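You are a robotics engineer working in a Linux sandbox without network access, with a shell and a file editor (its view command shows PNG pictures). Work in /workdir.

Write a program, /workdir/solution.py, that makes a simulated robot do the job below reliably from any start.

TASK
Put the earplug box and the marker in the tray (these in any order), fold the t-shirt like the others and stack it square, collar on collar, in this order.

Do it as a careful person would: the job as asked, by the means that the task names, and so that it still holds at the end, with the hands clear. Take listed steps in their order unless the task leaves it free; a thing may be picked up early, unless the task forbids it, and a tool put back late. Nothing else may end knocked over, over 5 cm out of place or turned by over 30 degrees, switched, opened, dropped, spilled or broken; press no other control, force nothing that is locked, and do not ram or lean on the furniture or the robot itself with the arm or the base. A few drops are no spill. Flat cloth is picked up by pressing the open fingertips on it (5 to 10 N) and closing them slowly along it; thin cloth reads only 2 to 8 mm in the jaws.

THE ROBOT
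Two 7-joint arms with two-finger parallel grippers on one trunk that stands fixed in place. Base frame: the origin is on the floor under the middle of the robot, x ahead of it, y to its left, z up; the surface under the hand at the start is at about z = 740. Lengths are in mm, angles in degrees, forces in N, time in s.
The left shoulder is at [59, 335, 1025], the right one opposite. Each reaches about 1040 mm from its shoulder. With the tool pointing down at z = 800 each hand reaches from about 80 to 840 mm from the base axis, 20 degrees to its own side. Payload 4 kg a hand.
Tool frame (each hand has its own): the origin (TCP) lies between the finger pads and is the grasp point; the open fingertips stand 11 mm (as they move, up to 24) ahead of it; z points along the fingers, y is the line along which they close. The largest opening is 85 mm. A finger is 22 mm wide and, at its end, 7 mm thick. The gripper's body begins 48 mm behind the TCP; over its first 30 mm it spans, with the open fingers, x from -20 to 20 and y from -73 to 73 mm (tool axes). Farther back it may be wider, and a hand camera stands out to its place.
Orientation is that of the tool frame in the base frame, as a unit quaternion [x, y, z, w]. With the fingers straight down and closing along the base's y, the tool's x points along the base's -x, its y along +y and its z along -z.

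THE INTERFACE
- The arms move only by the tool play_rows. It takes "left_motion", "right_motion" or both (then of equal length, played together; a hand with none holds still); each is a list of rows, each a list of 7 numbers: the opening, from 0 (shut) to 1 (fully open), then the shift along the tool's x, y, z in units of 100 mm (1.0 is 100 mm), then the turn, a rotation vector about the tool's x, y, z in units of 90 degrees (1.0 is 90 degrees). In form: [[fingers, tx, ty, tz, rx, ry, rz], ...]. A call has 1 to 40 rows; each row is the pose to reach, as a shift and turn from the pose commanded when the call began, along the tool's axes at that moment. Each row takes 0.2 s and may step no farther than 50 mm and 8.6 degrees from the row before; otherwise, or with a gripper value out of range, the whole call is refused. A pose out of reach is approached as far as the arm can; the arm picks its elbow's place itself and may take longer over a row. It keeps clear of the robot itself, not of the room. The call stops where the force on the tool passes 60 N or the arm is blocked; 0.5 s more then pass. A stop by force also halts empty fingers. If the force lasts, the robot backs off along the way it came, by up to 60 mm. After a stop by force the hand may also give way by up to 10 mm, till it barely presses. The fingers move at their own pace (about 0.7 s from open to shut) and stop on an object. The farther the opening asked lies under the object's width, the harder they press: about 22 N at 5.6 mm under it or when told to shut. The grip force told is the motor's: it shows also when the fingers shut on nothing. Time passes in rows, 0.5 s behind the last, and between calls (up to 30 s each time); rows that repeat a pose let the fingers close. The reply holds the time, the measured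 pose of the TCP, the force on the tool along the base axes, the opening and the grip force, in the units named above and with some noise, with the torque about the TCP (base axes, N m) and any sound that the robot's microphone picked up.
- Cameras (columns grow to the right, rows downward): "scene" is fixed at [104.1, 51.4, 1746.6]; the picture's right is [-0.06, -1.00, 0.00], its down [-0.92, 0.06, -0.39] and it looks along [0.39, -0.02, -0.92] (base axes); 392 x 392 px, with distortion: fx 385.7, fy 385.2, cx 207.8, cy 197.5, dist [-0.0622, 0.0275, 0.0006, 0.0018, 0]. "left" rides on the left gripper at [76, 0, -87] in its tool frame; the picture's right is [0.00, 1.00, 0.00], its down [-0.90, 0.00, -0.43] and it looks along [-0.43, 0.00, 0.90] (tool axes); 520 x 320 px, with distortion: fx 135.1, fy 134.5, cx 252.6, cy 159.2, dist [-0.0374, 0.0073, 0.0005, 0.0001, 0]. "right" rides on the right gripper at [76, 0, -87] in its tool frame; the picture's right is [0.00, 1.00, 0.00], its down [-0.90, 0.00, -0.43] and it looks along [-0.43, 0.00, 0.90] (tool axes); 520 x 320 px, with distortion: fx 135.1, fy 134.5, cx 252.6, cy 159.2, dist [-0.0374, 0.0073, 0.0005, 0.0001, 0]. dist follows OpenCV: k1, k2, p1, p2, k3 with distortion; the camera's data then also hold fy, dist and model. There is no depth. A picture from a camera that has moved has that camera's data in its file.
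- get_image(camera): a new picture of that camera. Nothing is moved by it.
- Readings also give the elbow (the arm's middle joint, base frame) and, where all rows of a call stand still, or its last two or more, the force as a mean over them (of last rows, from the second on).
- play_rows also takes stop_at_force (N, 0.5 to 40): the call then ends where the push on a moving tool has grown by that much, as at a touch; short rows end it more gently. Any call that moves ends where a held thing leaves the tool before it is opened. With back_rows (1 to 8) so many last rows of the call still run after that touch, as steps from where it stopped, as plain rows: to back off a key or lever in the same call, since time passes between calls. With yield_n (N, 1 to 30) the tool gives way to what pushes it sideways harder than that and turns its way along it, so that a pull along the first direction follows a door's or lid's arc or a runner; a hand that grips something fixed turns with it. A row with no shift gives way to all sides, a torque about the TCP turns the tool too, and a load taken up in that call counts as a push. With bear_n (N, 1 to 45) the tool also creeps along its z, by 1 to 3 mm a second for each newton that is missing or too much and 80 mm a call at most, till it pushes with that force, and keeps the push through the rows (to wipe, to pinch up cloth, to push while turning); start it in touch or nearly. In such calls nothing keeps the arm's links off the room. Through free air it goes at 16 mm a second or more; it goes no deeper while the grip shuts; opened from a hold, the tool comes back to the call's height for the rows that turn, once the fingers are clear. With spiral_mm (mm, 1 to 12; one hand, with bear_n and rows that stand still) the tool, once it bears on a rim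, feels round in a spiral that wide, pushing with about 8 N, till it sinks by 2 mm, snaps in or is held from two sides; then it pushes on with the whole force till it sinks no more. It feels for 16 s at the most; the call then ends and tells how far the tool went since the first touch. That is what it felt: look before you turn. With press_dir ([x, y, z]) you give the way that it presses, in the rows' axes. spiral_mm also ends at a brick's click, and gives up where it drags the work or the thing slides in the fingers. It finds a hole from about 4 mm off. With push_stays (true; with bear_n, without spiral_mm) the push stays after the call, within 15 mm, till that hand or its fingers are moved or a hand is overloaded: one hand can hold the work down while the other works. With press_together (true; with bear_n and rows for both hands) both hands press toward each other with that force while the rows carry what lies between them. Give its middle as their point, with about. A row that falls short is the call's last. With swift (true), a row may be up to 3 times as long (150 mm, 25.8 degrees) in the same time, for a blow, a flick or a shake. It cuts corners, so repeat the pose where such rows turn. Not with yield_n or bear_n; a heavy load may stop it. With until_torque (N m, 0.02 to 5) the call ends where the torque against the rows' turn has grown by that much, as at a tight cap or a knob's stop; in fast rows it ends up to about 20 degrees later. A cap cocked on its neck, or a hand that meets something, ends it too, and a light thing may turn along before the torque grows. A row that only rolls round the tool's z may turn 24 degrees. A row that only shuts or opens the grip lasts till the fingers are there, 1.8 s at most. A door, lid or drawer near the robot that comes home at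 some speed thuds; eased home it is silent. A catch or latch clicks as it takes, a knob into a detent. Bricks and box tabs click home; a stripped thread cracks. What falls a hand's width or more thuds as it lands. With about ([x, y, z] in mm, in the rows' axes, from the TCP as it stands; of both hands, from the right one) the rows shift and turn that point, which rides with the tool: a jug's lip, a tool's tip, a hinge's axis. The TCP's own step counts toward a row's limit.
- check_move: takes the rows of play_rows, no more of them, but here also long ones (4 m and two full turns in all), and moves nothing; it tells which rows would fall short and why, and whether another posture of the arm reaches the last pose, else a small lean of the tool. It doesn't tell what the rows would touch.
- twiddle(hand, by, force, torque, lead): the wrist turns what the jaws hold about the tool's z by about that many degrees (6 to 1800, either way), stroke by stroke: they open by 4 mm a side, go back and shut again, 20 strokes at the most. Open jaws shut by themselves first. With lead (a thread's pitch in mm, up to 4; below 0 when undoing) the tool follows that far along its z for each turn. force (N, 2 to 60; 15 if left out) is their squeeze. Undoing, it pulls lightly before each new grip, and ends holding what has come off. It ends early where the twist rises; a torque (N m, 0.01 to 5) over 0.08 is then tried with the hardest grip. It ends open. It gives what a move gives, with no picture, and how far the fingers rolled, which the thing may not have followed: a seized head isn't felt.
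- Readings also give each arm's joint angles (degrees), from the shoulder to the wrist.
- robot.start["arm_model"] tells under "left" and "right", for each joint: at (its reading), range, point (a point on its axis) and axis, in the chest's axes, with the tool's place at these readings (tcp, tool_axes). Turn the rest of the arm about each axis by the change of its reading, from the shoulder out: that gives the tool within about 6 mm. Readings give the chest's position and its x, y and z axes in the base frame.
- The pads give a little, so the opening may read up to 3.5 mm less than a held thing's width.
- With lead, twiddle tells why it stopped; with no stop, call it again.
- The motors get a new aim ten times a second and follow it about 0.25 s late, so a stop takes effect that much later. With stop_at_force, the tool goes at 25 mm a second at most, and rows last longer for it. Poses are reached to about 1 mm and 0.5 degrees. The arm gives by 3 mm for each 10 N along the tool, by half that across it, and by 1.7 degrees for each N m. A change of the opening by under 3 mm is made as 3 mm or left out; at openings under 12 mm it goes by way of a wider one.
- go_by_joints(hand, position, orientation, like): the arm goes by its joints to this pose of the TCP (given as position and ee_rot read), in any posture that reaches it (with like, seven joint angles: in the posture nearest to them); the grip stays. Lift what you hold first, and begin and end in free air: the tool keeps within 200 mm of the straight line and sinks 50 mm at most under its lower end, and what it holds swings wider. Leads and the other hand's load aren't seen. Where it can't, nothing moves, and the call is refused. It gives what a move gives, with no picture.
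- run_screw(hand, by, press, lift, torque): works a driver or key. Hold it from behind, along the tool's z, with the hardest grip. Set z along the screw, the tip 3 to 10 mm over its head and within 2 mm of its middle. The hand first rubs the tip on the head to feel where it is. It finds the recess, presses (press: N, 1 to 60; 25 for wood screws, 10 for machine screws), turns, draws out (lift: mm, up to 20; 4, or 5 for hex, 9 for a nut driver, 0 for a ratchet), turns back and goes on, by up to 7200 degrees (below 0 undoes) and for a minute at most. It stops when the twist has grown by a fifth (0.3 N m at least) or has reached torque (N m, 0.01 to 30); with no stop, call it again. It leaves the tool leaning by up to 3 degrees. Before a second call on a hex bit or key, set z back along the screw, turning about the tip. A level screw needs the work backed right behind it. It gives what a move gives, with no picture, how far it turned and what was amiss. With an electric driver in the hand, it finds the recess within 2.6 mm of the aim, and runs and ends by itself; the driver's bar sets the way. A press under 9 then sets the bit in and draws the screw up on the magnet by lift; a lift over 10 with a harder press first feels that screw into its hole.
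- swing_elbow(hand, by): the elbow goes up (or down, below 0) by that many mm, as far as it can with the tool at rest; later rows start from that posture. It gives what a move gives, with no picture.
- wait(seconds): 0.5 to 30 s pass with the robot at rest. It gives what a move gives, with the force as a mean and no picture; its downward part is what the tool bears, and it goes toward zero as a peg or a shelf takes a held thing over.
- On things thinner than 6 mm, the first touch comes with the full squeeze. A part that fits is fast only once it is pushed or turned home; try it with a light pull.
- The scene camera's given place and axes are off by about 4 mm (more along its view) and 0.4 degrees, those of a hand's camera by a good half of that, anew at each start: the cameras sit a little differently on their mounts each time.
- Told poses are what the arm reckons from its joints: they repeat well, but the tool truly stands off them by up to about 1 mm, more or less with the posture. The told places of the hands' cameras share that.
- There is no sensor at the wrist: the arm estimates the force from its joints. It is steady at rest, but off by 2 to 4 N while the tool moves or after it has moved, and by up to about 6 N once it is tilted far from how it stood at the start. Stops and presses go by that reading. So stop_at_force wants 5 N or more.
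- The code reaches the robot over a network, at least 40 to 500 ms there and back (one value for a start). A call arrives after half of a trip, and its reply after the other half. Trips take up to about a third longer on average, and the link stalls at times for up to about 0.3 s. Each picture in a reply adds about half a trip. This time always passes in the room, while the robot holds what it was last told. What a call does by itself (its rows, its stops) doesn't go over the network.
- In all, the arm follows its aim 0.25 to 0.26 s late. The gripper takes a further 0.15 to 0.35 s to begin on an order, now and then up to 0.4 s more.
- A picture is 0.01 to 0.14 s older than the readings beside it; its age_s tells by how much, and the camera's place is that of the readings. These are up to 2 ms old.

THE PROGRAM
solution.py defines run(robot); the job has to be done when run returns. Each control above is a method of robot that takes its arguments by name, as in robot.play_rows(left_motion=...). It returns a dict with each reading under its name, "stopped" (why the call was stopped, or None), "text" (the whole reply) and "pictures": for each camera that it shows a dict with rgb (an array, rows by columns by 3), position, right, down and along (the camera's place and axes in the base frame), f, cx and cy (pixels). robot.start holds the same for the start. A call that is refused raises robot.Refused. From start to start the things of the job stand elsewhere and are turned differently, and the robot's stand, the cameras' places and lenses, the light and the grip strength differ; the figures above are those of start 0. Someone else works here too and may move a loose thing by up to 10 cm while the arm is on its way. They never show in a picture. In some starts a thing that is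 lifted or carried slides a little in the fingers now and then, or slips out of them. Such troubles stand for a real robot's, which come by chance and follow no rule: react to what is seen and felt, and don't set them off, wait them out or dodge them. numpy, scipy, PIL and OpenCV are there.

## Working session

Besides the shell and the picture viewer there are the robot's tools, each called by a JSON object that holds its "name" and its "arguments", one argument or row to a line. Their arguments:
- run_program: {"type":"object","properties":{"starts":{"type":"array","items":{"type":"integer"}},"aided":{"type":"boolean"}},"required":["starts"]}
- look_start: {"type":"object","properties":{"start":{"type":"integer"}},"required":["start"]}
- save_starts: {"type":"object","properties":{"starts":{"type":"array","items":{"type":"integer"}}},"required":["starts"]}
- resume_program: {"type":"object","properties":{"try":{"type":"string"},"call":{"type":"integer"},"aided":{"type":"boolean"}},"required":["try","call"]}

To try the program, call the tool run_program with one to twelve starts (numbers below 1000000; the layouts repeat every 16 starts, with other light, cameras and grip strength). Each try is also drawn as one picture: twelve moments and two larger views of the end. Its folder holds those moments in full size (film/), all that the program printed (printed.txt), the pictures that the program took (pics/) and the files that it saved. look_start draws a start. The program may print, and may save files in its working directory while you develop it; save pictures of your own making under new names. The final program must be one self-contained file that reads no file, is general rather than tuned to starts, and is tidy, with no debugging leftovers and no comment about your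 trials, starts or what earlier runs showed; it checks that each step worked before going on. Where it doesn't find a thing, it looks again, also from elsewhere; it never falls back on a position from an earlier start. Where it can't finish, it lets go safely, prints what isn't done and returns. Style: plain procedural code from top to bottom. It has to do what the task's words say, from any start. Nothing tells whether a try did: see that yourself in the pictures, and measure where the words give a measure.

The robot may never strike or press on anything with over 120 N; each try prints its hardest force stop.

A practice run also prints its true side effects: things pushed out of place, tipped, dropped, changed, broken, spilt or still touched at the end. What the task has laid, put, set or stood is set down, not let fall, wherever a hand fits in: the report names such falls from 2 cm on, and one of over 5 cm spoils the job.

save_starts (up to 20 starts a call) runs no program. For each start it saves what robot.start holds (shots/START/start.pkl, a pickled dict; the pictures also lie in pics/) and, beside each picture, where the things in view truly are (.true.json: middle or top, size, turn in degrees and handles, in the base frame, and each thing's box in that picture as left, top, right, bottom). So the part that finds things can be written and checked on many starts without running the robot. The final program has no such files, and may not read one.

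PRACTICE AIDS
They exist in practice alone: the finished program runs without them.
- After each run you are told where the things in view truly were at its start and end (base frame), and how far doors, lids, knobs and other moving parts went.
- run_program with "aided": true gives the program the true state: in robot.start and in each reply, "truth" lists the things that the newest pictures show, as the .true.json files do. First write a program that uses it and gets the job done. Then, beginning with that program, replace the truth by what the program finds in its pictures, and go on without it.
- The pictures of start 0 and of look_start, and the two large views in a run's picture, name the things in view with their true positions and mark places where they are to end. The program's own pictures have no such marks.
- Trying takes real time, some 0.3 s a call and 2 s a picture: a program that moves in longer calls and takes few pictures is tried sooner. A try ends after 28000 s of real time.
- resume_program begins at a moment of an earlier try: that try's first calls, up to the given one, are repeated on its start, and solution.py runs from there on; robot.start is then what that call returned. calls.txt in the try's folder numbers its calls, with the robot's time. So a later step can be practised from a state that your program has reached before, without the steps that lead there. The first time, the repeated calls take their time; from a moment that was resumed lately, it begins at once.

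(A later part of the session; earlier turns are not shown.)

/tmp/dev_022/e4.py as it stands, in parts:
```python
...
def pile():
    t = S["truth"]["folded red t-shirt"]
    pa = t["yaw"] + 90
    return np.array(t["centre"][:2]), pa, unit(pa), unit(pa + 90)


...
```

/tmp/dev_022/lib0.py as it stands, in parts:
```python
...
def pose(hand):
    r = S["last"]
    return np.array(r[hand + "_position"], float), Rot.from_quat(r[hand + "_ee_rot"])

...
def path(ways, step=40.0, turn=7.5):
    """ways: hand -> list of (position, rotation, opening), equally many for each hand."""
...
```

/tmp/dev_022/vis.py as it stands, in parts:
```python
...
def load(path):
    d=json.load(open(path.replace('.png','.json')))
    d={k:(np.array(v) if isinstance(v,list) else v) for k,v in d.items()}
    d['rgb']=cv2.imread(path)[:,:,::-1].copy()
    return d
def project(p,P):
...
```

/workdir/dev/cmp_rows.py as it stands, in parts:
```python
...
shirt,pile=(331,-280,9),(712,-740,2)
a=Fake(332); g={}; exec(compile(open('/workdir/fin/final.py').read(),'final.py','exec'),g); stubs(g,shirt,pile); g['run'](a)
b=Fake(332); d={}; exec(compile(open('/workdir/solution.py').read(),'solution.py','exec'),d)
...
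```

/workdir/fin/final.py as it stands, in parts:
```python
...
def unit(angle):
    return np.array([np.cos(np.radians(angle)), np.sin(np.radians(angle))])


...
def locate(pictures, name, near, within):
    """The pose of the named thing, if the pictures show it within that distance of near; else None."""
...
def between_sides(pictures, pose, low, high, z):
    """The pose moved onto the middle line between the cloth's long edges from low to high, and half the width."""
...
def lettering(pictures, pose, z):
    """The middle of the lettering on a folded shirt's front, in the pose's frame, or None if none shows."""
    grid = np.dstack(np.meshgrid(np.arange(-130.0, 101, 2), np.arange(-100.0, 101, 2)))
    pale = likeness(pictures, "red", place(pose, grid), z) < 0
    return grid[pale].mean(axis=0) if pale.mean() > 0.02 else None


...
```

```bash
cd /workdir; cat solution.py | sed -n 901,970p; ls; ls dev; cat dev/endview.py; cat dev/frame.py; cat dev/build2.sh; cat dev/spy2.py
```

```text
def lies_square(pictures, pile, mark):
    """Whether the laid shirt keeps to the pile's edges and shows its lettering where the one under it has it."""
    sides = np.array([((140, PILE_HALF), (-160, PILE_HALF)), ((-186, 120), (-186, -120)),
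                      ((-160, -PILE_HALF), (140, -PILE_HALF)), ((164, -40), (164, 40))])
    try:
        off = max(abs(edge(pictures, pile, *side, PILE_TOP + 12) - side).max() for side in sides)
    except Trouble:
        return False
    own = lettering(pictures, pile, PILE_TOP + 30)
    return off < 25 and (mark is None or (own is not None and abs(own - mark).max() < 25))


# ---------------------------------------------------------------- the job

def with_retries(step, *arguments):
    """Does a step, which begins with a look at the cloth; after trouble it lets go and begins again."""
    for _ in range(2):
        try:
            return step(*arguments)
        except Trouble as trouble:
            print(f"Trying again: {trouble}.")
            let_go()
            move({"right": [state((620, -500), 980, 40, opening=85)]})
            park_left()
    return step(*arguments)


def do_job(undone):
    """Does the steps in their order, keeping the list of what isn't done up to date."""
    get_ready()
    tray, missing = fill_tray()
    undone[:1] = [f"the {name} is not in the tray" for name in missing]
    if missing:
        return

    park_left()
    pose = with_retries(fold_left_side, tray)
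    pose = with_retries(fold_right_side, pose)
    packet, _ = survey("folded shirt", with_retries(fold_in_half, pose), 150)
    undone.remove("the t-shirt is not folded")

    home, pictures = survey("pile", (650, -700), 250, [(600, -640)])
    mark = lettering(pictures, home, PILE_TOP)
    undone.append("the pile is not back in its place")
    pile = bring_pile(home, packet)
    with_retries(turn_onto_pile, packet, pile)
    stack, pictures = survey("pile with the shirt", pile[:2], 150)
    if lies_square(pictures, pile, mark):
        undone.remove("the t-shirt is not square on the pile")

    slide_pile("pile with the shirt", pile, moved(home, (0, -6)), local(stack, pile[:2]), pile[2] - stack[2])
    undone.remove("the pile is not back in its place")


def run(robot):
    S.update(robot=robot, last=robot.start, opening={hand: robot.start[hand + "_gripper_width"] for hand in HANDS})
    undone = ["the earplug box and the marker are not in the tray", "the t-shirt is not folded",
              "the t-shirt is not square on the pile"]
    try:
        do_job(undone)
    except Trouble as trouble:
        print(f"Stopped: {trouble}.")
        try:
            let_go()
        except Trouble as further:
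            print(f"While letting go: {further}.")
    print("Not done: " + "; ".join(undone) + "." if undone else "Done.")
dev
fin
pics
runs
shots
solution.py
start0
build.sh
build2.sh
cmp_rows.py
corn.py
e1.py
e2.py
e3.py
e4.py
e5.py
e6.py
e7.py
endview.py
fake.py
folds2.py
frame.py
grid.py
half2.py
kin.py
lib0.py
lib1.py
lib2.py
p_cloth.py
p_dev.py
p_head.py
p_move.py
p_see.py
p_things.py
show.py
spy2.py
summ.sh
t1.py
v1.py
v2.py
v3.py
v_dry.py
vis.py
w1.py
w2.py
"""endview.py RUN 'start:x,y,yaw ...' [nth]: last picture from above, in the frame of the pile's true end pose"""
import sys,glob; sys.path.insert(0,'/workdir/dev')
from vis import *
ims=[]; s=1.1; z=792.
for item in sys.argv[2].split():
    i,pose=item.split(':'); pose=[float(a) for a in pose.split(',')]
    f=sorted(glob.glob(f'/workdir/runs/{sys.argv[1]}_start{i}/pics/*_right.png'))[-1]; p=load(f)
    U,V=np.meshgrid(np.arange(210,-225,-s),np.arange(190,-190,-s),indexing='ij'); a=np.radians(pose[2]+90)
    X=pose[0]+U*np.cos(a)-V*np.sin(a); Y=pose[1]+U*np.sin(a)+V*np.cos(a)
    u,v=project(p,np.stack([X,Y,np.full_like(X,z)],-1))
    im=cv2.remap(p['rgb'][:,:,::-1].copy(),u.astype('f4'),v.astype('f4'),cv2.INTER_CUBIC).astype(np.float32)
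    b,g,r=cv2.split(cv2.GaussianBlur(im,(0,0),1)); red=(np.minimum(.72*r-g,1.22*g+6-b)>0).astype('u1')
    n,lab,st,_=cv2.connectedComponentsWithStats(red); m=lab==1+st[1:,4].argmax()
    print(i,'near %d far %d left %d right %d'%(U[m].min(),U[m].max(),V[m].max(),V[m].min()),'size %d x %d'%(np.ptp(V[m]),np.ptp(U[m])),'left/right at u=-150,0,120:',[(int(V[m&(abs(U-k)<2)].max()),int(V[m&(abs(U-k)<2)].min())) for k in (-150,0,120)])
    im=np.clip(im*min(2.2,210/np.percentile(im[:,:,2],70)),0,255).astype(np.uint8)
    for uu in (-186,186): im[int((210-uu)/s),::5]=(0,255,255)
    for vv in (-143,0,143): im[::5 if vv else 12,int((190-vv)/s)]=(0,255,255)
    cv2.putText(im,i,(3,im.shape[0]-5),0,.5,(255,255,255)); ims.append(im)
while len(ims)%4: ims.append(ims[0]*0)
cv2.imwrite('/tmp/s.png',np.vstack([np.hstack(ims[r:r+4]) for r in range(0,len(ims),4)]))
"""frame.py RUN cols pattern nth z mmpp [starts]: top-down view in the frame of the pile's true pose (or of the packet)"""
import sys,glob,os,re; sys.path.insert(0,'/workdir/dev')
from vis import *
run,cols,pat,nth,z,s=sys.argv[1],int(sys.argv[2]),sys.argv[3],[int(a) for a in sys.argv[4].split(',')],float(sys.argv[5]),float(sys.argv[6])
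dirs=sorted(glob.glob(f'/workdir/runs/{run}_*'),key=lambda d:int(re.findall(r'\d+',d)[-1]))
if len(sys.argv)>7: dirs=[d for k in sys.argv[7].split(',') for d in dirs if d.endswith('start'+k)]
ims=[]
for d in dirs:
  log=open(d+'/log.txt').read()
  for pt in pat.split(','):
    for n in nth:
        fs=sorted(glob.glob(f'{d}/p[0-9]*_{pt}*.png'))
        try: f=fs[n]
        except IndexError: continue
        p=load(f); T=json.load(open(f[:-4]+'.json'))['truth']
        after=log[log.index(os.path.basename(f)[:-4]):].split('\n')[1]
        g=re.search(r'locate (.*) \[(.*?)\] ',after)
        if g and ('pile' not in g[1] or 'folded red t-shirt' not in T): pose=[float(a) for a in g[2].split(',')]
        elif 'folded red t-shirt' in T: t=T['folded red t-shirt']; pose=[*t['centre'][:2],t['yaw']+90]
        else:
            q=re.findall(r'NOTE (?:pushed \[.*?\]|home) \[(.*?)\]',log[:log.index(os.path.basename(f)[:-4])])
            if not q: continue
            pose=[float(a) for a in q[-1].split()]
        U,V=np.meshgrid(np.arange(210,-215,-s),np.arange(185,-185,-s),indexing='ij'); a=np.radians(pose[2])
        X=pose[0]+U*np.cos(a)-V*np.sin(a); Y=pose[1]+U*np.sin(a)+V*np.cos(a)
        u,v=project(p,np.stack([X,Y,np.full_like(X,z)],-1))
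        im=cv2.remap(p['rgb'][:,:,::-1].copy(),u.astype('f4'),v.astype('f4'),cv2.INTER_CUBIC).astype(np.float32)
        im=np.clip(im*min(2.2,210/np.percentile(im[:,:,2],70)),0,255).astype(np.uint8)
        for uu in (-186,186): im[int((210-uu)/s),::5]=(0,255,255)
        for vv in (-143,0,143): im[::5 if vv else 12,int((185-vv)/s)]=(0,255,255)
        cv2.putText(im,d.split('_')[-1][5:]+' '+os.path.basename(f)[:-10]+' top %s'%T.get('red t-shirt',{}).get('top_z',''),(3,im.shape[0]-5),0,.4,(255,255,255)); ims.append(im)
while len(ims)%cols: ims.append(ims[0]*0)
cv2.imwrite('/tmp/s.png',np.vstack([np.hstack(ims[r:r+cols]) for r in range(0,len(ims),cols)]))
#!/bin/bash
cd /workdir; cat fin/final.py dev/spy2.py dev/$1.py > solution.py
python3 - <<'G'
import glob,pickle
fp={int(d.split('/')[1]):[float(a) for a in pickle.load(open(d,'rb'))['left_position']] for d in glob.glob('shots/*/start.pkl') if int(d.split('/')[1])>=344}
s=open('solution.py').read().replace('#FP#',repr(fp)); open('solution.py','w').write(s)
G


# ================================================================ development only
import time, json, inspect, traceback
FP = #FP#
D = dict(calls=0, truth={})
np.set_printoptions(precision=1, suppress=True)


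def log(*a):
    with open("log.txt", "a") as f:
        print(*a, file=f)


def caller():
    return "/".join(f.function for f in inspect.stack(0)[2:7][::-1] if f.function not in ("move", "look", "run", "real_run", "do_job", "<module>", "carry", "<dictcomp>", "<listcomp>", "wrapped") and f.filename == inspect.stack(0)[0].filename)


class Spy:
    def __init__(s, robot):
        s.r, s.start, s.Refused = robot, robot.start, robot.Refused

    def play_rows(s, **k):
        t = time.time()
        r = s.r.play_rows(**k)
        D["calls"] += 1
        keep, S["last"] = S["last"], r
        hands = [h for h in HANDS if h + "_motion" in k]
        log("#%d %s t=%.0f real %.0f n=%d" % (D["calls"], caller(), r["time_s"], time.time() - t, len(k[hands[0] + "_motion"])), r["stopped"] or "", *["| %s %s F%s w%.1f e%s" % (h[0], np.round(now(h)[:6]).astype(int).tolist(), np.round(r[h + "_wrist_force"]).astype(int).tolist(), r[h + "_gripper_width"], np.round(r[h + "_elbow"]).astype(int).tolist()) for h in hands])
        S["last"] = keep
        for ln in r["text"].split("\n"):
            if not ln.startswith(("time_s", "left_", "right_", "chest", "left joints", "right joints", "stopped", "truth")) and ln.strip():
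                log("     !!", ln[:300], r["left_joint angles"], r["right_joint angles"])
        return r

    def swing_elbow(s, **k):
        r = s.r.swing_elbow(**k)
        D["calls"] += 1
        log("#%d swing" % D["calls"], k)
        return r

    def go_by_joints(s, **k):
        r = s.r.go_by_joints(**k)
        D["calls"] += 1
        log("#%d joints" % D["calls"], r["left_joint angles"])
        return r

    def get_image(s, camera, name=None):
        r = s.r.get_image(camera=camera)
        D["calls"] += 1
        name = "p%03d_%s_%s" % (D["calls"], name or caller().split("/")[-1], camera)
        p = r["pictures"][camera]
        cv2.imwrite(name + ".png", p["rgb"][:, :, ::-1])
        for t in r.get("truth", []):
            D["truth"][t["name"] if t["name"] != "folded red t-shirt" or t["centre"][2] > 760 else "lower"] = t
        json.dump({**{k: (v.tolist() if isinstance(v, np.ndarray) else v) for k, v in p.items() if k != "rgb"}, "opening": S["last"].get(camera + "_gripper_width", 0), "truth": D["truth"]}, open(name + ".json", "w"))
        t = D["truth"].get("red t-shirt")
        log("#%d %s" % (D["calls"], name), *(("top", t["top_z"], "neck", t["neck"][:2]) if t else ()))
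        return r


def spy_on(name, show):
    real = globals()[name]

    def wrapped(*a, **k):
        out = real(*a, **k)
        log("  ", *show(out, *a))
        return out
    globals()[name] = wrapped


spy_on("locate", lambda out, pictures, name, *a: ("locate", name, None if out is None else out.round(1).tolist(), "-"))
spy_on("caught", lambda out, hand, pinch, first: ("NOTE pinch", hand[0], pinch.bite, width(hand), "" if out else "MISS"))
spy_on("between_sides", lambda out, pictures, pose, low, *a: ("NOTE packet", round(low), round(2 * out[1])))
spy_on("lies_square", lambda out, *a: ("NOTE square", out))
real_run = run


def run(robot):
    which = min(FP, key=lambda i: np.linalg.norm(np.array(FP[i]) - robot.start["left_position"]))
    variant = VARIANTS.get(which, {}) if np.linalg.norm(np.array(FP[which]) - robot.start["left_position"]) < 0.6 else {}
    g = globals()
    g.update(variant)
    log("start", which, variant)
    side, packet = [(0, WAIST), (673, HALF), (700, 75), (NECK, 30)], [(-185, HALF), (158, HALF), (185, 75), (165, 30)]
    for name, outline in (("shirt with one side folded", garment(side, OPEN_SIDE)), ("shirt with both sides folded", garment(side, side)), ("folded shirt", garment(packet, packet))):
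        MODELS[name] = MODELS[name]._replace(outline=outline)
    t = time.time()
    try:
        real_run(Spy(robot))
    except Exception:
        log(traceback.format_exc())
        print("crash")
    log("wall", time.time() - t)
```

```bash
cd /workdir; ls runs | tail -30; ls runs/032_start1105 runs/032_start1105/pics; cat runs/032_start1105/printed.txt; tail -30 runs/032_start1105/calls.txt | cut -c1-220; cat dev/w1.py dev/w2.py; cat dev/corn.py
```

```text
028_start674
030_start530
030_start546
030_start674
030_start786
030_start994
031_start500
031_start501
031_start502
031_start503
031_start504
031_start505
031_start506
031_start507
031_start508
031_start509
031_start510
031_start530
032_start1100
032_start1101
032_start1102
032_start1103
032_start1104
032_start1105
032_start1107
032_start1108
032_start1109
032_start1110
032_start1111
032_start738
runs/032_start1105:
calls.txt
film
film.png
pics
printed.txt
solution.py

runs/032_start1105/pics:
000_left.json
000_left.png
000_right.json
000_right.png
000_scene.json
000_scene.png
003_left.json
003_left.png
007_left.json
007_left.png
014_left.json
014_left.png
021_left.json
021_left.png
025_left.json
025_left.png
032_left.json
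032_left.png
040_left.json
040_left.png
044_right.json
044_right.png
047_right.json
047_right.png
051_left.json
051_left.png
052_right.json
052_right.png
062_right.json
062_right.png
065_right.json
065_right.png
069_left.json
069_left.png
076_right.json
076_right.png
092_right.json
092_right.png
096_left.json
096_left.png
097_right.json
097_right.png
102_right.json
102_right.png
110_right.json
110_right.png
112_right.json
112_right.png
121_right.json
121_right.png
130_right.json
130_right.png
138_right.json
138_right.png
140_right.json
140_right.png
144_left.json
144_left.png
151_right.json
151_right.png
154_right.json
154_right.png
168_right.json
168_right.png
176_right.json
176_right.png
184_right.json
184_right.png
Done.
121 260.4 s get_image
122 261.9 s play_rows
123 265.1 s play_rows
124 265.2 s get_image
125 269.4 s play_rows
126 274.1 s play_rows
127 277.6 s play_rows
128 278.9 s play_rows
129 281.5 s play_rows
130 284.1 s play_rows
131 285.7 s play_rows
132 287.2 s play_rows
133 289.8 s play_rows
134 293.5 s play_rows
135 297.1 s play_rows
136 297.2 s get_image
137 299.8 s play_rows
138 300.8 s play_rows
139 303.9 s play_rows
140 308.3 s play_rows
141 309.9 s play_rows
142 312.6 s play_rows
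143 312.8 s get_image
144 315.3 s play_rows
145 316.3 s play_rows
146 319.4 s play_rows
147 321.6 s play_rows
148 323.2 s play_rows
149 326.4 s play_rows
150 326.5 s get_image
A, B, C = {}, dict(WAIST=134.0, HEM_SHIFT=10.0), dict(HALF=156.0, WAIST=140.0, HEM_SHIFT=14.0, LAST=110.0)
VARIANTS = dict(zip(range(344, 356), (A, B, A, C, A, B, A, C, A, B, A, C)))
FAULT = None
VARIANTS = {500: dict(FAULT=("off", "marker", (70, -65))), 501: dict(FAULT=("off", "earplug box", (60, -75))), 502: dict(FAULT=("off", "tray", (80, 50))),
            503: dict(FAULT=("drop", "marker", 0.0)), 504: dict(FAULT=("drop", "marker", 0.62)), 505: dict(FAULT=("drop", "earplug box", 0.6)),
            506: dict(FAULT=("drop", "earplug box", 0.3)), 507: dict(FAULT=("grip", "marker", (28, 0))), 508: dict(FAULT=("grip", "marker", (0, 17))),
            509: dict(FAULT=("grip", "earplug box", (0, 14))), 510: dict(FAULT=("tray", "marker", (0, -35))), 530: dict(FAULT=("tray", "earplug box", (0, 40)))}
real_put, real_hover, real_set = put_in_tray, hover, set_in_tray


def due(kind, name):
    if FAULT and FAULT[0] == kind and FAULT[1] == name and not D.get("done"):
        D["done"] = True
        log("   FAULT", FAULT)
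        return True


def put_in_tray(name, poses, pictures, attempt):
    D["name"] = name
    for n in (name, "tray"):
        if due("off", n):
            poses[n] = poses[n] + (*FAULT[2], 15)
    real_put(name, poses, pictures, attempt)


def hover(name, pose, aim, height):
    pose = real_hover(name, pose, aim, height)
    if due("grip", name) or (name == "tray" and due("tray", D["name"])):
        pose = moved(pose, FAULT[2])
    return pose


def set_in_tray(name, poses, grip, z):
    if due("drop", name):
        here = now("left")
        move({"left": [changed(here, FAULT[2] * (poses["tray"][:2] - here[:2]) + 0.1)]})
        move({"left": [changed(now("left"), opening=width("left") + 10)]})
        move({"left": [changed(now("left"), rise=25)]})
        move({"left": [changed(now("left"), opening=0)]})
    real_set(name, poses, grip, z)


def park_left():
    raise Trouble("end of the test")
import sys,glob,json,re,numpy as np
run=sys.argv[1]; nth=[int(a) for a in sys.argv[2].split(',')]
for d in sorted(glob.glob(f'/workdir/runs/{run}_*')):
    fs=sorted(glob.glob(d+'/p[0-9]*_survey*.json'))
    for n in nth:
        try: T=json.load(open(fs[n]))['truth']
        except IndexError: continue
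        p=T.get('folded red t-shirt'); s=T['red t-shirt']
        a=np.radians(p['yaw']+90); R=np.array([[np.cos(a),np.sin(a)],[-np.sin(a),np.cos(a)]])
        L=lambda q:np.round((np.array(q)[...,:2]-p['centre'][:2])@R.T).astype(int).tolist()
        print(d[-3:],n,'c',L(s['centre']),'corners',L(s['corners']),'neck',L(s['neck']),'top',s['top_z'],'own',L(s['own_corners']))
print(p)
```

```bash
cd /workdir; cat dev/vis.py; cat runs/032_start1105/pics/168_right.json; for d in runs/032_*; do echo $d $(ls $d/pics/*_right.png | sed 's/.*\///; s/_right.png//' | tail -12); done
```

```text
import numpy as np, cv2, json, pickle
def load(path):
    d=json.load(open(path.replace('.png','.json')))
    d={k:(np.array(v) if isinstance(v,list) else v) for k,v in d.items()}
    d['rgb']=cv2.imread(path)[:,:,::-1].copy()
    return d
def project(p,P):
    Q=P-p['position']
    z=Q@p['along']; zz=np.maximum(z,1e-3)
    x=Q@p['right']/zz; y=Q@p['down']/zz
    k1,k2,p1,p2,k3=p['dist']; r2=x*x+y*y
    g=1+k1*r2+k2*r2*r2+k3*r2**3
    xd=x*g+2*p1*x*y+p2*(r2+2*x*x); yd=y*g+p1*(r2+2*y*y)+2*p2*x*y
    u=p['f']*xd+p['cx']; v=p['fy']*yd+p['cy']
    bad=(z<1)|(r2>6)
    return np.where(bad,-99,u),np.where(bad,-99,v)
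def ortho(p,z=742,x0=150,x1=1200,y0=-1150,y1=550,s=1.5,grid=True):
    xs=np.arange(x1,x0,-s); ys=np.arange(y1,y0,-s)
    X,Y=np.meshgrid(xs,ys,indexing='ij')
    u,v=project(p,np.stack([X,Y,np.full_like(X,z,dtype=float)],-1))
    im=cv2.remap(p['rgb'][:,:,::-1].copy(),u.astype('f4'),v.astype('f4'),cv2.INTER_CUBIC)
    if grid:
        for x in range(int(np.ceil(x0/100))*100,int(x1),100):
            r=int((x1-x)/s); im[r:r+1,::4]=(0,255,255); cv2.putText(im,str(x),(0,r),0,0.4,(0,255,255))
        for y in range(int(np.ceil(y0/100))*100,int(y1),100):
            c=int((y1-y)/s); im[::4,c:c+1]=(0,255,255); cv2.putText(im,str(y),(c,12),0,0.4,(0,255,255))
    return im
{"position": [661.4, -331.6, 1149.6], "right": [0.9883, 0.1522, 0.0031], "down": [0.1361, -0.8923, 0.4305], "along": [0.0682, -0.4251, -0.9026], "f": 135.1, "cx": 252.6, "cy": 159.2, "fy": 134.5, "dist": [-0.0374, 0.0073, 0.0005, 0.0001, 0], "model": "radial", "age_s": 0.13}runs/032_start1100 104 111 114 122 131 140 142 152 155 169 177 185
runs/032_start1101 104 111 114 123 131 140 142 152 155 169 177 185
runs/032_start1102 109 116 119 128 136 145 147 157 160 174 182 190
runs/032_start1103 102 110 112 121 130 138 141 151 154 168 176 184
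runs/032_start1104 105 113 115 124 133 141 143 153 157 171 179 187
runs/032_start1105 102 110 112 121 130 138 140 151 154 168 176 184
runs/032_start1107 102 109 112 121 129 138 140 150 153 167 175 183
runs/032_start1108 109 116 119 127 136 144 146 156 160 174 182 190
runs/032_start1109 104 111 114 123 131 140 142 152 155 169 177 185
runs/032_start1110 106 113 116 124 133 141 143 153 157 171 179 186
runs/032_start1111 104 111 114 123 131 140 142 152 155 169 177 185
runs/032_start738 106 113 116 124 133 141 143 153 157 171 179 186
```

```bash
cd /workdir; cat > dev/flipview.py <<'E'
"""flipview.py RUN: picture after the flip, in the frame of the pile as seen before the flip (pure runs)"""
import sys,glob,re,importlib.util; sys.path.insert(0,'/workdir/dev')
from vis import *
spec=importlib.util.spec_from_file_location('sol','/workdir/fin/final.py'); sol=importlib.util.module_from_spec(spec); spec.loader.exec_module(sol)
ims=[]; s=1.1; z=792.
for d in sorted(glob.glob(f'/workdir/runs/{sys.argv[1]}_start*')):
    i=d.split('start')[1]; fs=sorted(glob.glob(d+'/pics/*_right.png'))
    P=lambda k:dict(load(fs[k]),opening=85)
    def under(p): return p['position'][:2]-76*sol.unit(99)
    b=P(-7); pile=sol.locate([b],'pile',under(b),150)
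    b=P(-6); pk=sol.locate([b],'folded shirt',under(b),150)
    pk,half=sol.between_sides([b],pk,-160,130,752)
    h=P(-9); home=sol.locate([h],'pile',np.array([650,-700.]),250)
    p=P(-3); pose=pile
    U,V=np.meshgrid(np.arange(210,-225,-s),np.arange(190,-190,-s),indexing='ij'); a=np.radians(pose[2])
    X=pose[0]+U*np.cos(a)-V*np.sin(a); Y=pose[1]+U*np.sin(a)+V*np.cos(a)
    u,v=project(p,np.stack([X,Y,np.full_like(X,z)],-1))
    im=cv2.remap(p['rgb'][:,:,::-1].copy(),u.astype('f4'),v.astype('f4'),cv2.INTER_CUBIC).astype(np.float32)
    b,g,r=cv2.split(cv2.GaussianBlur(im,(0,0),1)); red=(np.minimum(.72*r-g,1.22*g+6-b)>0).astype('u1')
    n,lab,st,_=cv2.connectedComponentsWithStats(red); m=lab==1+st[1:,4].argmax()
    print(i,'home',np.round(home),'pile',pile.round(),'packet',pk.round(),'w %d'%(2*half),'| near %d far %d left %d right %d'%(U[m].min(),U[m].max(),V[m].max(),V[m].min()),[(int(V[m&(abs(U-k)<2)].max()),int(V[m&(abs(U-k)<2)].min())) for k in (-150,0,120)],'mark',np.round(sol.lettering([p],pile,809)),np.round(sol.lettering([h],home,779)))
    im=np.clip(im*min(2.2,210/np.percentile(im[:,:,2],70)),0,255).astype(np.uint8)
    for uu in (-186,186): im[int((210-uu)/s),::5]=(0,255,255)
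    for vv in (-143,0,143): im[::5 if vv else 12,int((190-vv)/s)]=(0,255,255)
    cv2.putText(im,i,(3,im.shape[0]-5),0,.5,(255,255,255)); ims.append(im)
while len(ims)%4: ims.append(ims[0]*0)
cv2.imwrite('/tmp/s2.png',np.vstack([np.hstack(ims[r:r+4]) for r in range(0,len(ims),4)]))
E
python3 dev/flipview.py 032
```

```text
1100 home [ 646. -616.    2.] pile [ 607. -374.    2.] packet [561. -18.   7.] w 311 | near -189 far 181 left 153 right -146 [(152, -133), (139, -142), (143, -146)] mark [-30.   2.] [-37.   3.]
1101 home [ 653. -619.    4.] pile [ 604. -374.    5.] packet [563. -18.   9.] w 313 | near -193 far 190 left 139 right -154 [(137, -150), (136, -153), (139, -152)] mark [-28. -21.] [-37.   3.]
1102 home [ 631. -619.    3.] pile [ 605. -370.    4.] packet [565. -20.   6.] w 310 | near -190 far 181 left 146 right -147 [(146, -137), (139, -146), (142, -146)] mark [-29.   2.] [-36.   4.]
1103 home [ 620. -632.    8.] pile [ 576. -370.    8.] packet [559. -24.   9.] w 311 | near -198 far 185 left 157 right -143 [(154, -136), (150, -143), (153, -141)] mark [-27.  18.] [-35.   3.]
1104 home [ 710. -623.    1.] pile [ 652. -376.    3.] packet [607. -31.   7.] w 309 | near -189 far 184 left 138 right -148 [(137, -141), (137, -145), (137, -147)] mark [-25. -13.] [-37.   3.]
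1105 home [ 714. -637.   -2.] pile [ 673. -406.    1.] packet [562. -48.   8.] w 308 | near -198 far 185 left 138 right -153 [(133, -149), (136, -152), (137, -144)] mark [-28. -22.] [-36.   4.]
1107 home [ 671. -614.    4.] pile [ 606. -366.    7.] packet [565. -26.   8.] w 310 | near -200 far 178 left 146 right -149 [(144, -141), (138, -146), (138, -148)] mark [-33.  -2.] [-37.   3.]
1108 home [ 659. -604.    0.] pile [ 606. -390.    0.] packet [567. -25.   8.] w 307 | near -201 far 182 left 138 right -145 [(136, -131), (135, -142), (138, -145)] mark [-28. -20.] [-37.   3.]
1109 home [ 621. -624.    3.] pile [ 602. -377.    2.] packet [566. -16.   9.] w 314 | near -198 far 180 left 140 right -153 [(139, -143), (136, -149), (139, -150)] mark [-33. -13.] [-37.   3.]
1110 home [ 593. -555.   10.] pile [ 571. -371.   10.] packet [583.   4.   2.] w 309 | near -201 far 179 left 137 right -145 [(135, -143), (135, -144), (137, -144)] mark [-31. -24.] [-36.   3.]
1111 home [ 610. -600.    7.] pile [ 578. -374.    7.] packet [567. -26.   7.] w 308 | near -198 far 182 left 158 right -142 [(157, -142), (147, -142), (157, -136)] mark [-30.  15.] [-36.   3.]
738 home [ 605. -574.   13.] pile [ 572. -374.   13.] packet [562.  -7.   8.] w 320 | near -195 far 188 left 142 right -153 [(138, -146), (138, -152), (139, -152)] mark [-29. -11.] [-36.   2.]
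```

View /tmp/s2.png

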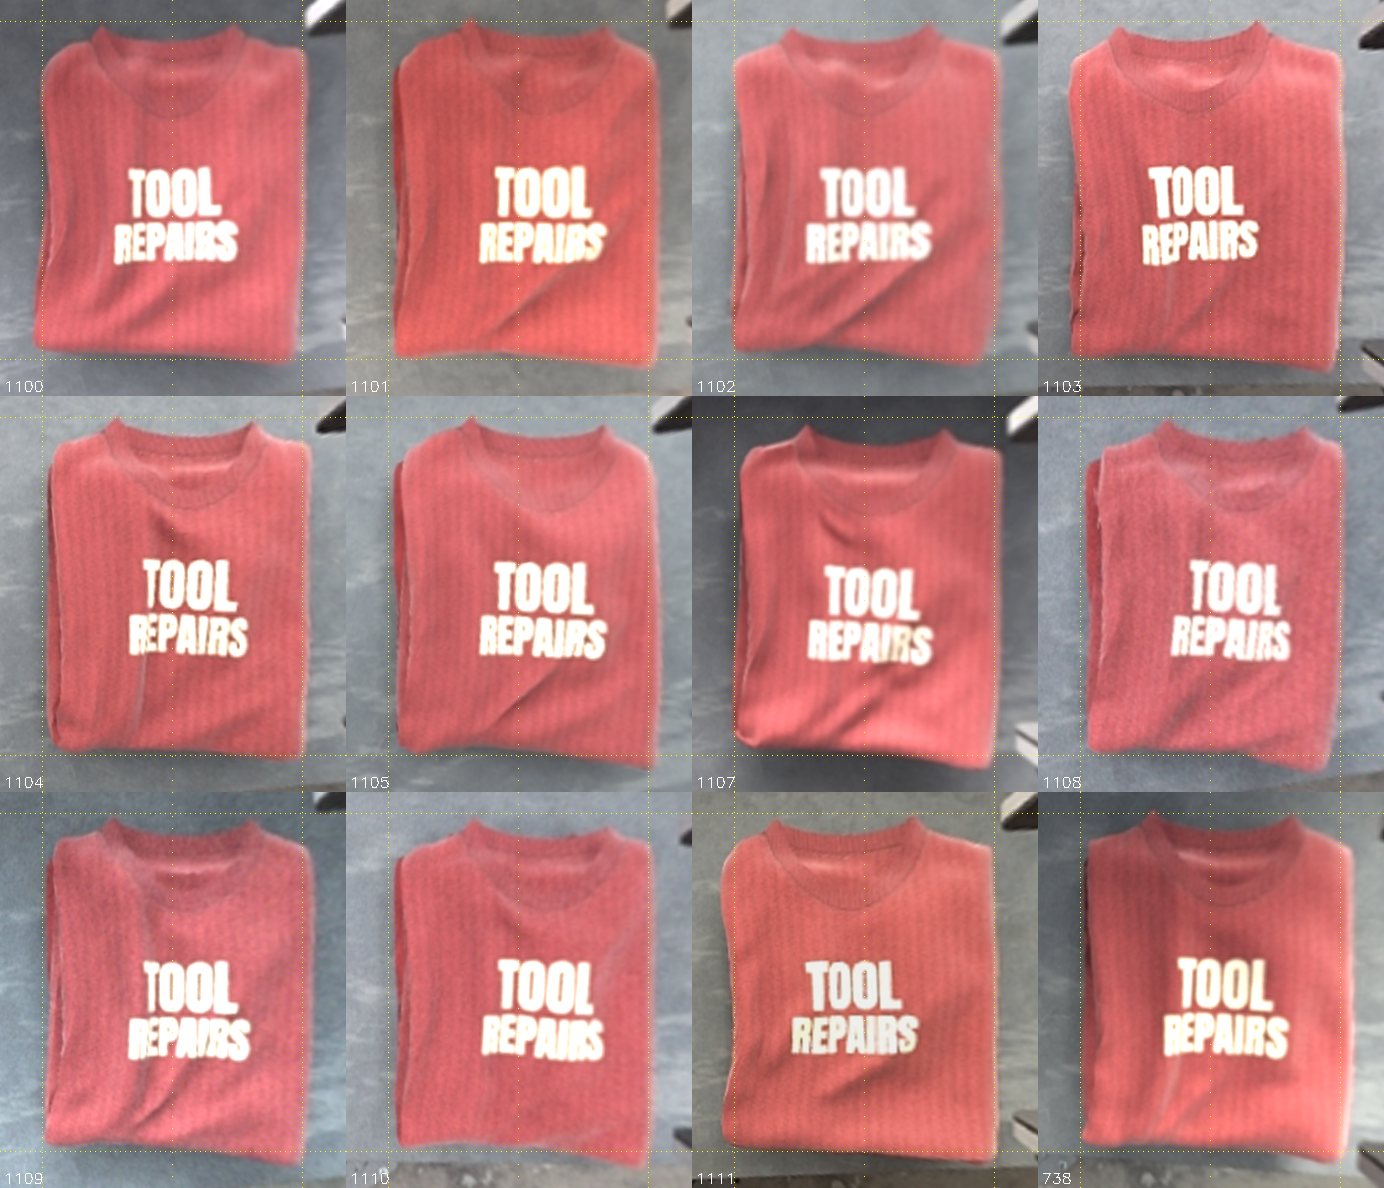

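```bash
cd /workdir; cat > /tmp/b.py <<'E'
import sys,glob,re,json,os,numpy as np
for run in ('024',):
  for d in sorted(glob.glob(f'/workdir/runs/{run}_*')):
    L=open(d+'/log.txt').read().split('\n'); out=[]
    for k,ln in enumerate(L):
        m=re.search(r'locate (pile.*) \[(.*?)\] ',ln)
        if not m: continue
        name=re.search(r'(p\d+_\S+)',L[k-1])[1]
        T=json.load(open(f'{d}/{name}.json'))['truth']; t=T.get('folded red t-shirt')
        if not t: continue
        pose=np.array([float(a) for a in m[2].split(',')]); a=np.radians(t['yaw']+90); R=np.array([[np.cos(a),np.sin(a)],[-np.sin(a),np.cos(a)]])
        s=T['red t-shirt']
        out.append((m[1][-4:],*np.round(R@(pose[:2]-t['centre'][:2])).astype(int).tolist(),round(pose[2]-t['yaw']-90,1))+((np.round((np.array(s['corners'])[:,:2]-t['centre'][:2])@R.T)[:,1].astype(int).tolist(),int((R@(np.array(s['neck'][:2])-t['centre'][:2]))[1])) if 'shirt' in m[1] else ()))
    print(d[-3:],out)
E
python3 /tmp/b.py; ls runs | cut -c1-3 | uniq -c | tail -12
```

```text
344 [('pile', 1, 3, np.float64(-0.1)), ('pile', -1, 0, np.float64(-0.6)), ('pile', -1, 0, np.float64(-0.6)), ('pile', -1, 0, np.float64(0.0)), ('hirt', -3, 2, np.float64(-0.6), [137, -134, -147, 133], 13), ('hirt', -5, -6, np.float64(-1.1), [129, -142, -156, 125], 5), ('hirt', -6, -8, np.float64(-1.9), [130, -141, -159, 121], 1)]
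345 [('pile', -2, 6, np.float64(-1.6)), ('pile', -3, 3, np.float64(-0.2)), ('pile', -3, 3, np.float64(0.5)), ('pile', -3, 3, np.float64(0.5)), ('hirt', -4, 12, np.float64(0.7), [144, -122, -134, 146], 12), ('hirt', -6, 6, np.float64(0.2), [137, -128, -141, 138], 3), ('hirt', -7, 4, np.float64(0.9), [135, -131, -140, 139], 4)]
346 [('pile', -2, 2, np.float64(-1.9)), ('pile', -2, 0, np.float64(0.5)), ('pile', -2, -1, np.float64(0.3)), ('pile', -2, -1, np.float64(0.4)), ('hirt', -7, -1, np.float64(-0.4), [111, -125, -130, 128], -18), ('hirt', -6, -3, np.float64(-0.4), [110, -127, -132, 125], -21), ('hirt', -7, -3, np.float64(-1.0), [111, -125, -135, 122], -24)]
347 [('pile', -4, 6, np.float64(0.7)), ('pile', -4, 1, np.float64(0.4)), ('pile', -4, 1, np.float64(0.3)), ('pile', -4, 1, np.float64(0.3)), ('hirt', -7, 3, np.float64(-2.4), [146, -111, -135, 133], -12), ('hirt', -8, 0, np.float64(-1.7), [142, -115, -138, 130], -15), ('hirt', -7, 0, np.float64(-1.9), [141, -116, -138, 130], -15)]
348 [('pile', 2, 3, np.float64(-1.9)), ('pile', 3, 0, np.float64(0.1)), ('pile', 2, 0, np.float64(0.1)), ('pile', 2, 0, np.float64(0.2)), ('hirt', 3, -5, np.float64(-0.7), [127, -129, -148, 124], 1), ('hirt', 4, -10, np.float64(0.8), [120, -137, -152, 118], -4), ('hirt', 3, -11, np.float64(0.9), [119, -138, -153, 117], -4)]
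349 [('pile', 0, 7, np.float64(-0.6)), ('pile', 0, 5, np.float64(0.1)), ('pile', 0, 4, np.float64(0.6)), ('pile', 0, 5, np.float64(0.0)), ('hirt', -2, 10, np.float64(-0.3), [132, -120, -123, 135], -10), ('hirt', -4, 3, np.float64(-0.6), [126, -125, -133, 126], -19), ('hirt', -3, 0, np.float64(0.2), [122, -129, -139, 127], -19)]
350 [('pile', -1, 4, np.float64(-1.3)), ('pile', 0, 1, np.float64(1.0)), ('pile', -1, 2, np.float64(0.9)), ('pile', 0, 1, np.float64(1.0)), ('hirt', -6, 2, np.float64(-0.3), [135, -110, -136, 121], -14), ('hirt', -7, -3, np.float64(0.9), [124, -122, -147, 109], -25), ('hirt', -8, -5, np.float64(0.9), [120, -125, -149, 107], -27)]
351 [('pile', 0, 5, np.float64(-0.4)), ('pile', 0, 2, np.float64(0.9)), ('pile', -1, 2, np.float64(0.1)), ('pile', 0, 1, np.float64(0.5)), ('hirt', 0, 4, np.float64(0.9), [137, -125, -130, 149], 5), ('hirt', 1, 1, np.float64(1.5), [131, -129, -133, 146], 2), ('hirt', 0, -1, np.float64(0.9), [131, -129, -134, 145], 1)]
352 [('pile', -2, 2, np.float64(-1.0)), ('pile', 0, -3, np.float64(-0.5)), ('pile', 0, -3, np.float64(-0.1)), ('pile', 0, -3, np.float64(-0.3)), ('hirt', -2, -7, np.float64(-0.5), [128, -126, -142, 127], -4), ('hirt', 0, -8, np.float64(0.1), [125, -130, -143, 127], -4), ('hirt', 0, -8, np.float64(0.7), [124, -131, -141, 127], -4)]
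353 [('pile', -3, 5, np.float64(-0.3)), ('pile', -1, 0, np.float64(0.2)), ('pile', -1, -1, np.float64(-0.4)), ('pile', -2, -2, np.float64(0.1)), ('hirt', -2, -9, np.float64(0.0), [123, -137, -147, 131], -11), ('hirt', -3, -11, np.float64(0.1), [-139, -150, 128, 119], -14), ('hirt', -2, -11, np.float64(0.7), [116, -143, -149, 128], -13)]
354 []
355 [('pile', 1, 3, np.float64(-0.4)), ('pile', 1, -2, np.float64(0.1)), ('pile', 1, -1, np.float64(0.2)), ('pile', 1, -2, np.float64(0.5)), ('hirt', -4, -4, np.float64(-0.8), [135, -116, -137, 134], -23), ('hirt', -5, -7, np.float64(0.1), [126, -125, -147, 125], -34), ('hirt', -6, -10, np.float64(0.5), [123, -129, -149, 122], -36)]
      6 012
      4 013
     12 014
     12 016
     12 018
     12 020
     12 022
     12 024
      3 028
      5 030
     12 031
     12 032
```

{"name": "save_starts", "arguments": {
  "starts": [738,1100,1101,1102,1103,1104,1105,1107,1108,1109,1110,1111]
}}

```text
shots/738: start.pkl, pics/000_scene.true.json, pics/000_right.true.json, pics/000_left.true.json
shots/1100: start.pkl, pics/000_scene.true.json, pics/000_right.true.json, pics/000_left.true.json
shots/1101: start.pkl, pics/000_scene.true.json, pics/000_right.true.json, pics/000_left.true.json
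shots/1102: start.pkl, pics/000_scene.true.json, pics/000_right.true.json, pics/000_left.true.json
shots/1103: start.pkl, pics/000_scene.true.json, pics/000_right.true.json, pics/000_left.true.json
shots/1104: start.pkl, pics/000_scene.true.json, pics/000_right.true.json, pics/000_left.true.json
shots/1105: start.pkl, pics/000_scene.true.json, pics/000_right.true.json, pics/000_left.true.json
shots/1107: start.pkl, pics/000_scene.true.json, pics/000_right.true.json, pics/000_left.true.json
shots/1108: start.pkl, pics/000_scene.true.json, pics/000_right.true.json, pics/000_left.true.json
shots/1109: start.pkl, pics/000_scene.true.json, pics/000_right.true.json, pics/000_left.true.json
shots/1110: start.pkl, pics/000_scene.true.json, pics/000_right.true.json, pics/000_left.true.json
shots/1111: start.pkl, pics/000_scene.true.json, pics/000_right.true.json, pics/000_left.true.json
```

```bash
cd /workdir; cat > dev/packview.py <<'E'
"""packview.py RUN: the packet before the flip, in its own frame (pure runs)"""
import sys,glob,re,importlib.util; sys.path.insert(0,'/workdir/dev')
from vis import *
spec=importlib.util.spec_from_file_location('sol','/workdir/fin/final.py'); sol=importlib.util.module_from_spec(spec); spec.loader.exec_module(sol)
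ims=[]; s=1.1; z=750.
for d in sorted(glob.glob(f'/workdir/runs/{sys.argv[1]}_start*')):
    i=d.split('start')[1]; fs=sorted(glob.glob(d+'/pics/*_right.png'))
    P=lambda k:dict(load(fs[k]),opening=85)
    def under(p): return p['position'][:2]-76*sol.unit(99)
    p=b=P(-6); pk=sol.locate([b],'folded shirt',under(b),150)
    pose,half=sol.between_sides([b],pk,-160,130,752)
    U,V=np.meshgrid(np.arange(210,-225,-s),np.arange(190,-190,-s),indexing='ij'); a=np.radians(pose[2])
    X=pose[0]+U*np.cos(a)-V*np.sin(a); Y=pose[1]+U*np.sin(a)+V*np.cos(a)
    u,v=project(p,np.stack([X,Y,np.full_like(X,z)],-1))
    im=cv2.remap(p['rgb'][:,:,::-1].copy(),u.astype('f4'),v.astype('f4'),cv2.INTER_CUBIC).astype(np.float32)
    im=np.clip(im*min(2.2,210/np.percentile(im[:,:,2],70)),0,255).astype(np.uint8)
    for uu in (-186,186): im[int((210-uu)/s),::5]=(0,255,255)
    for vv in (-half,0,half): im[::5 if vv else 12,int((190-vv)/s)]=(0,255,255)
    cv2.putText(im,i,(3,im.shape[0]-5),0,.5,(255,255,255)); ims.append(im)
while len(ims)%4: ims.append(ims[0]*0)
cv2.imwrite('/tmp/s2.png',np.vstack([np.hstack(ims[r:r+4]) for r in range(0,len(ims),4)]))
E
python3 dev/packview.py 032
python3 - <<'E'
import json
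for i in [738,1100,1101,1102,1103,1104,1105,1107,1108,1109,1110,1111]:
    T=json.load(open(f'/workdir/shots/{i}/pics/000_scene.true.json'))
    T=T if isinstance(T,list) else T.get('things',T)
    print(i,[(t['centre'],t['yaw']) for t in T if 'folded' in t['name']])
E
```

```text
738 []
1100 []
1101 []
1102 []
1103 []
1104 []
1105 []
1107 []
1108 []
1109 []
1110 []
1111 []
```

View /tmp/s2.png

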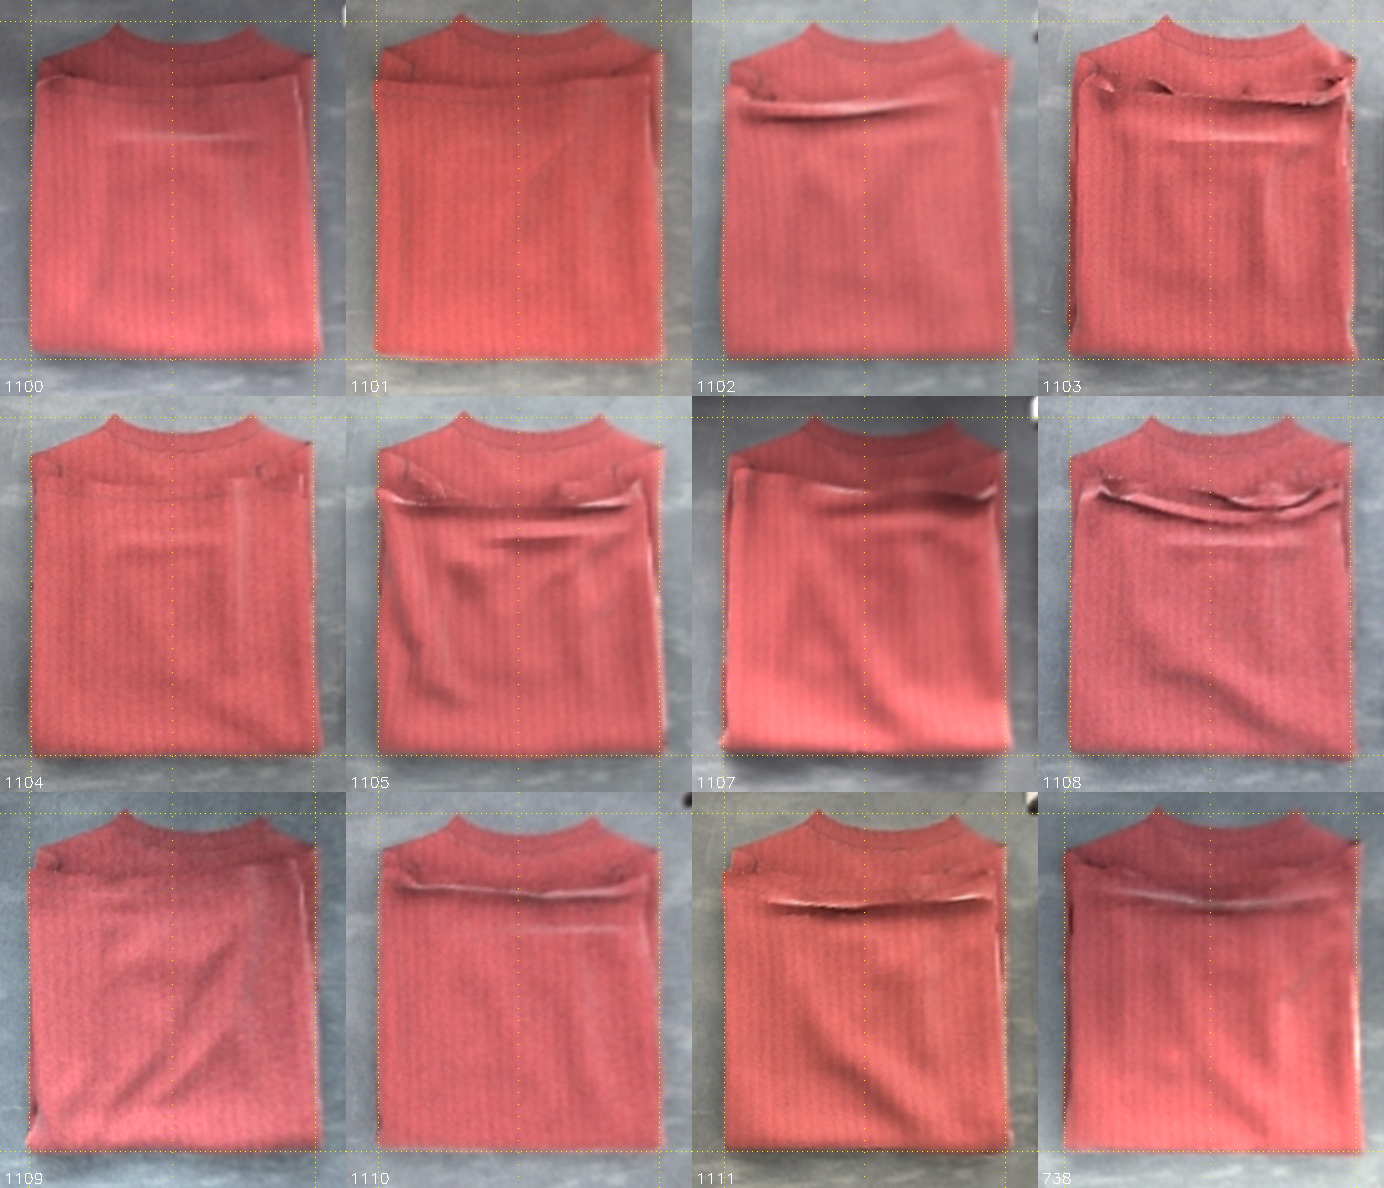

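```bash
cd /workdir; ls runs/032_start1108/film; python3 -c "
import json
T=json.load(open('/workdir/runs/024_start355/'+sorted(f for f in __import__('os').listdir('/workdir/runs/024_start355') if f.endswith('.json'))[-1]))['truth']
print(T['red t-shirt']); print(T['folded red t-shirt'])"
```

```text
00_0s.png
01_20s.png
02_46s.png
03_68s.png
04_87s.png
05_109s.png
06_138s.png
07_166s.png
08_198s.png
09_242s.png
10_302s.png
11_337s.png
{'name': 'red t-shirt', 'centre': [646.0, -748.0, 792.0], 'corners': [[482.0, -628.0, 797.0], [494.0, -880.0, 795.0], [849.0, -857.0, 785.0], [799.0, -590.0, 783.0]], 'top_z': 821.0, 'own_corners': [[756.0, -637.0, 789.0], [755.0, -735.0, 784.0], [704.0, -816.0, 791.0], [728.0, -791.0, 800.0]], 'lies_open': 0.28, 'neck': [840.0, -744.0, 781.0]}
{'name': 'folded red t-shirt', 'centre': [674.0, -728.0, 769.0], 'size': [286.0, 372.0, 20.0], 'yaw': -83.0, 'tilt': 0, 'foot_top_z': [760.0, 779.0]}
```

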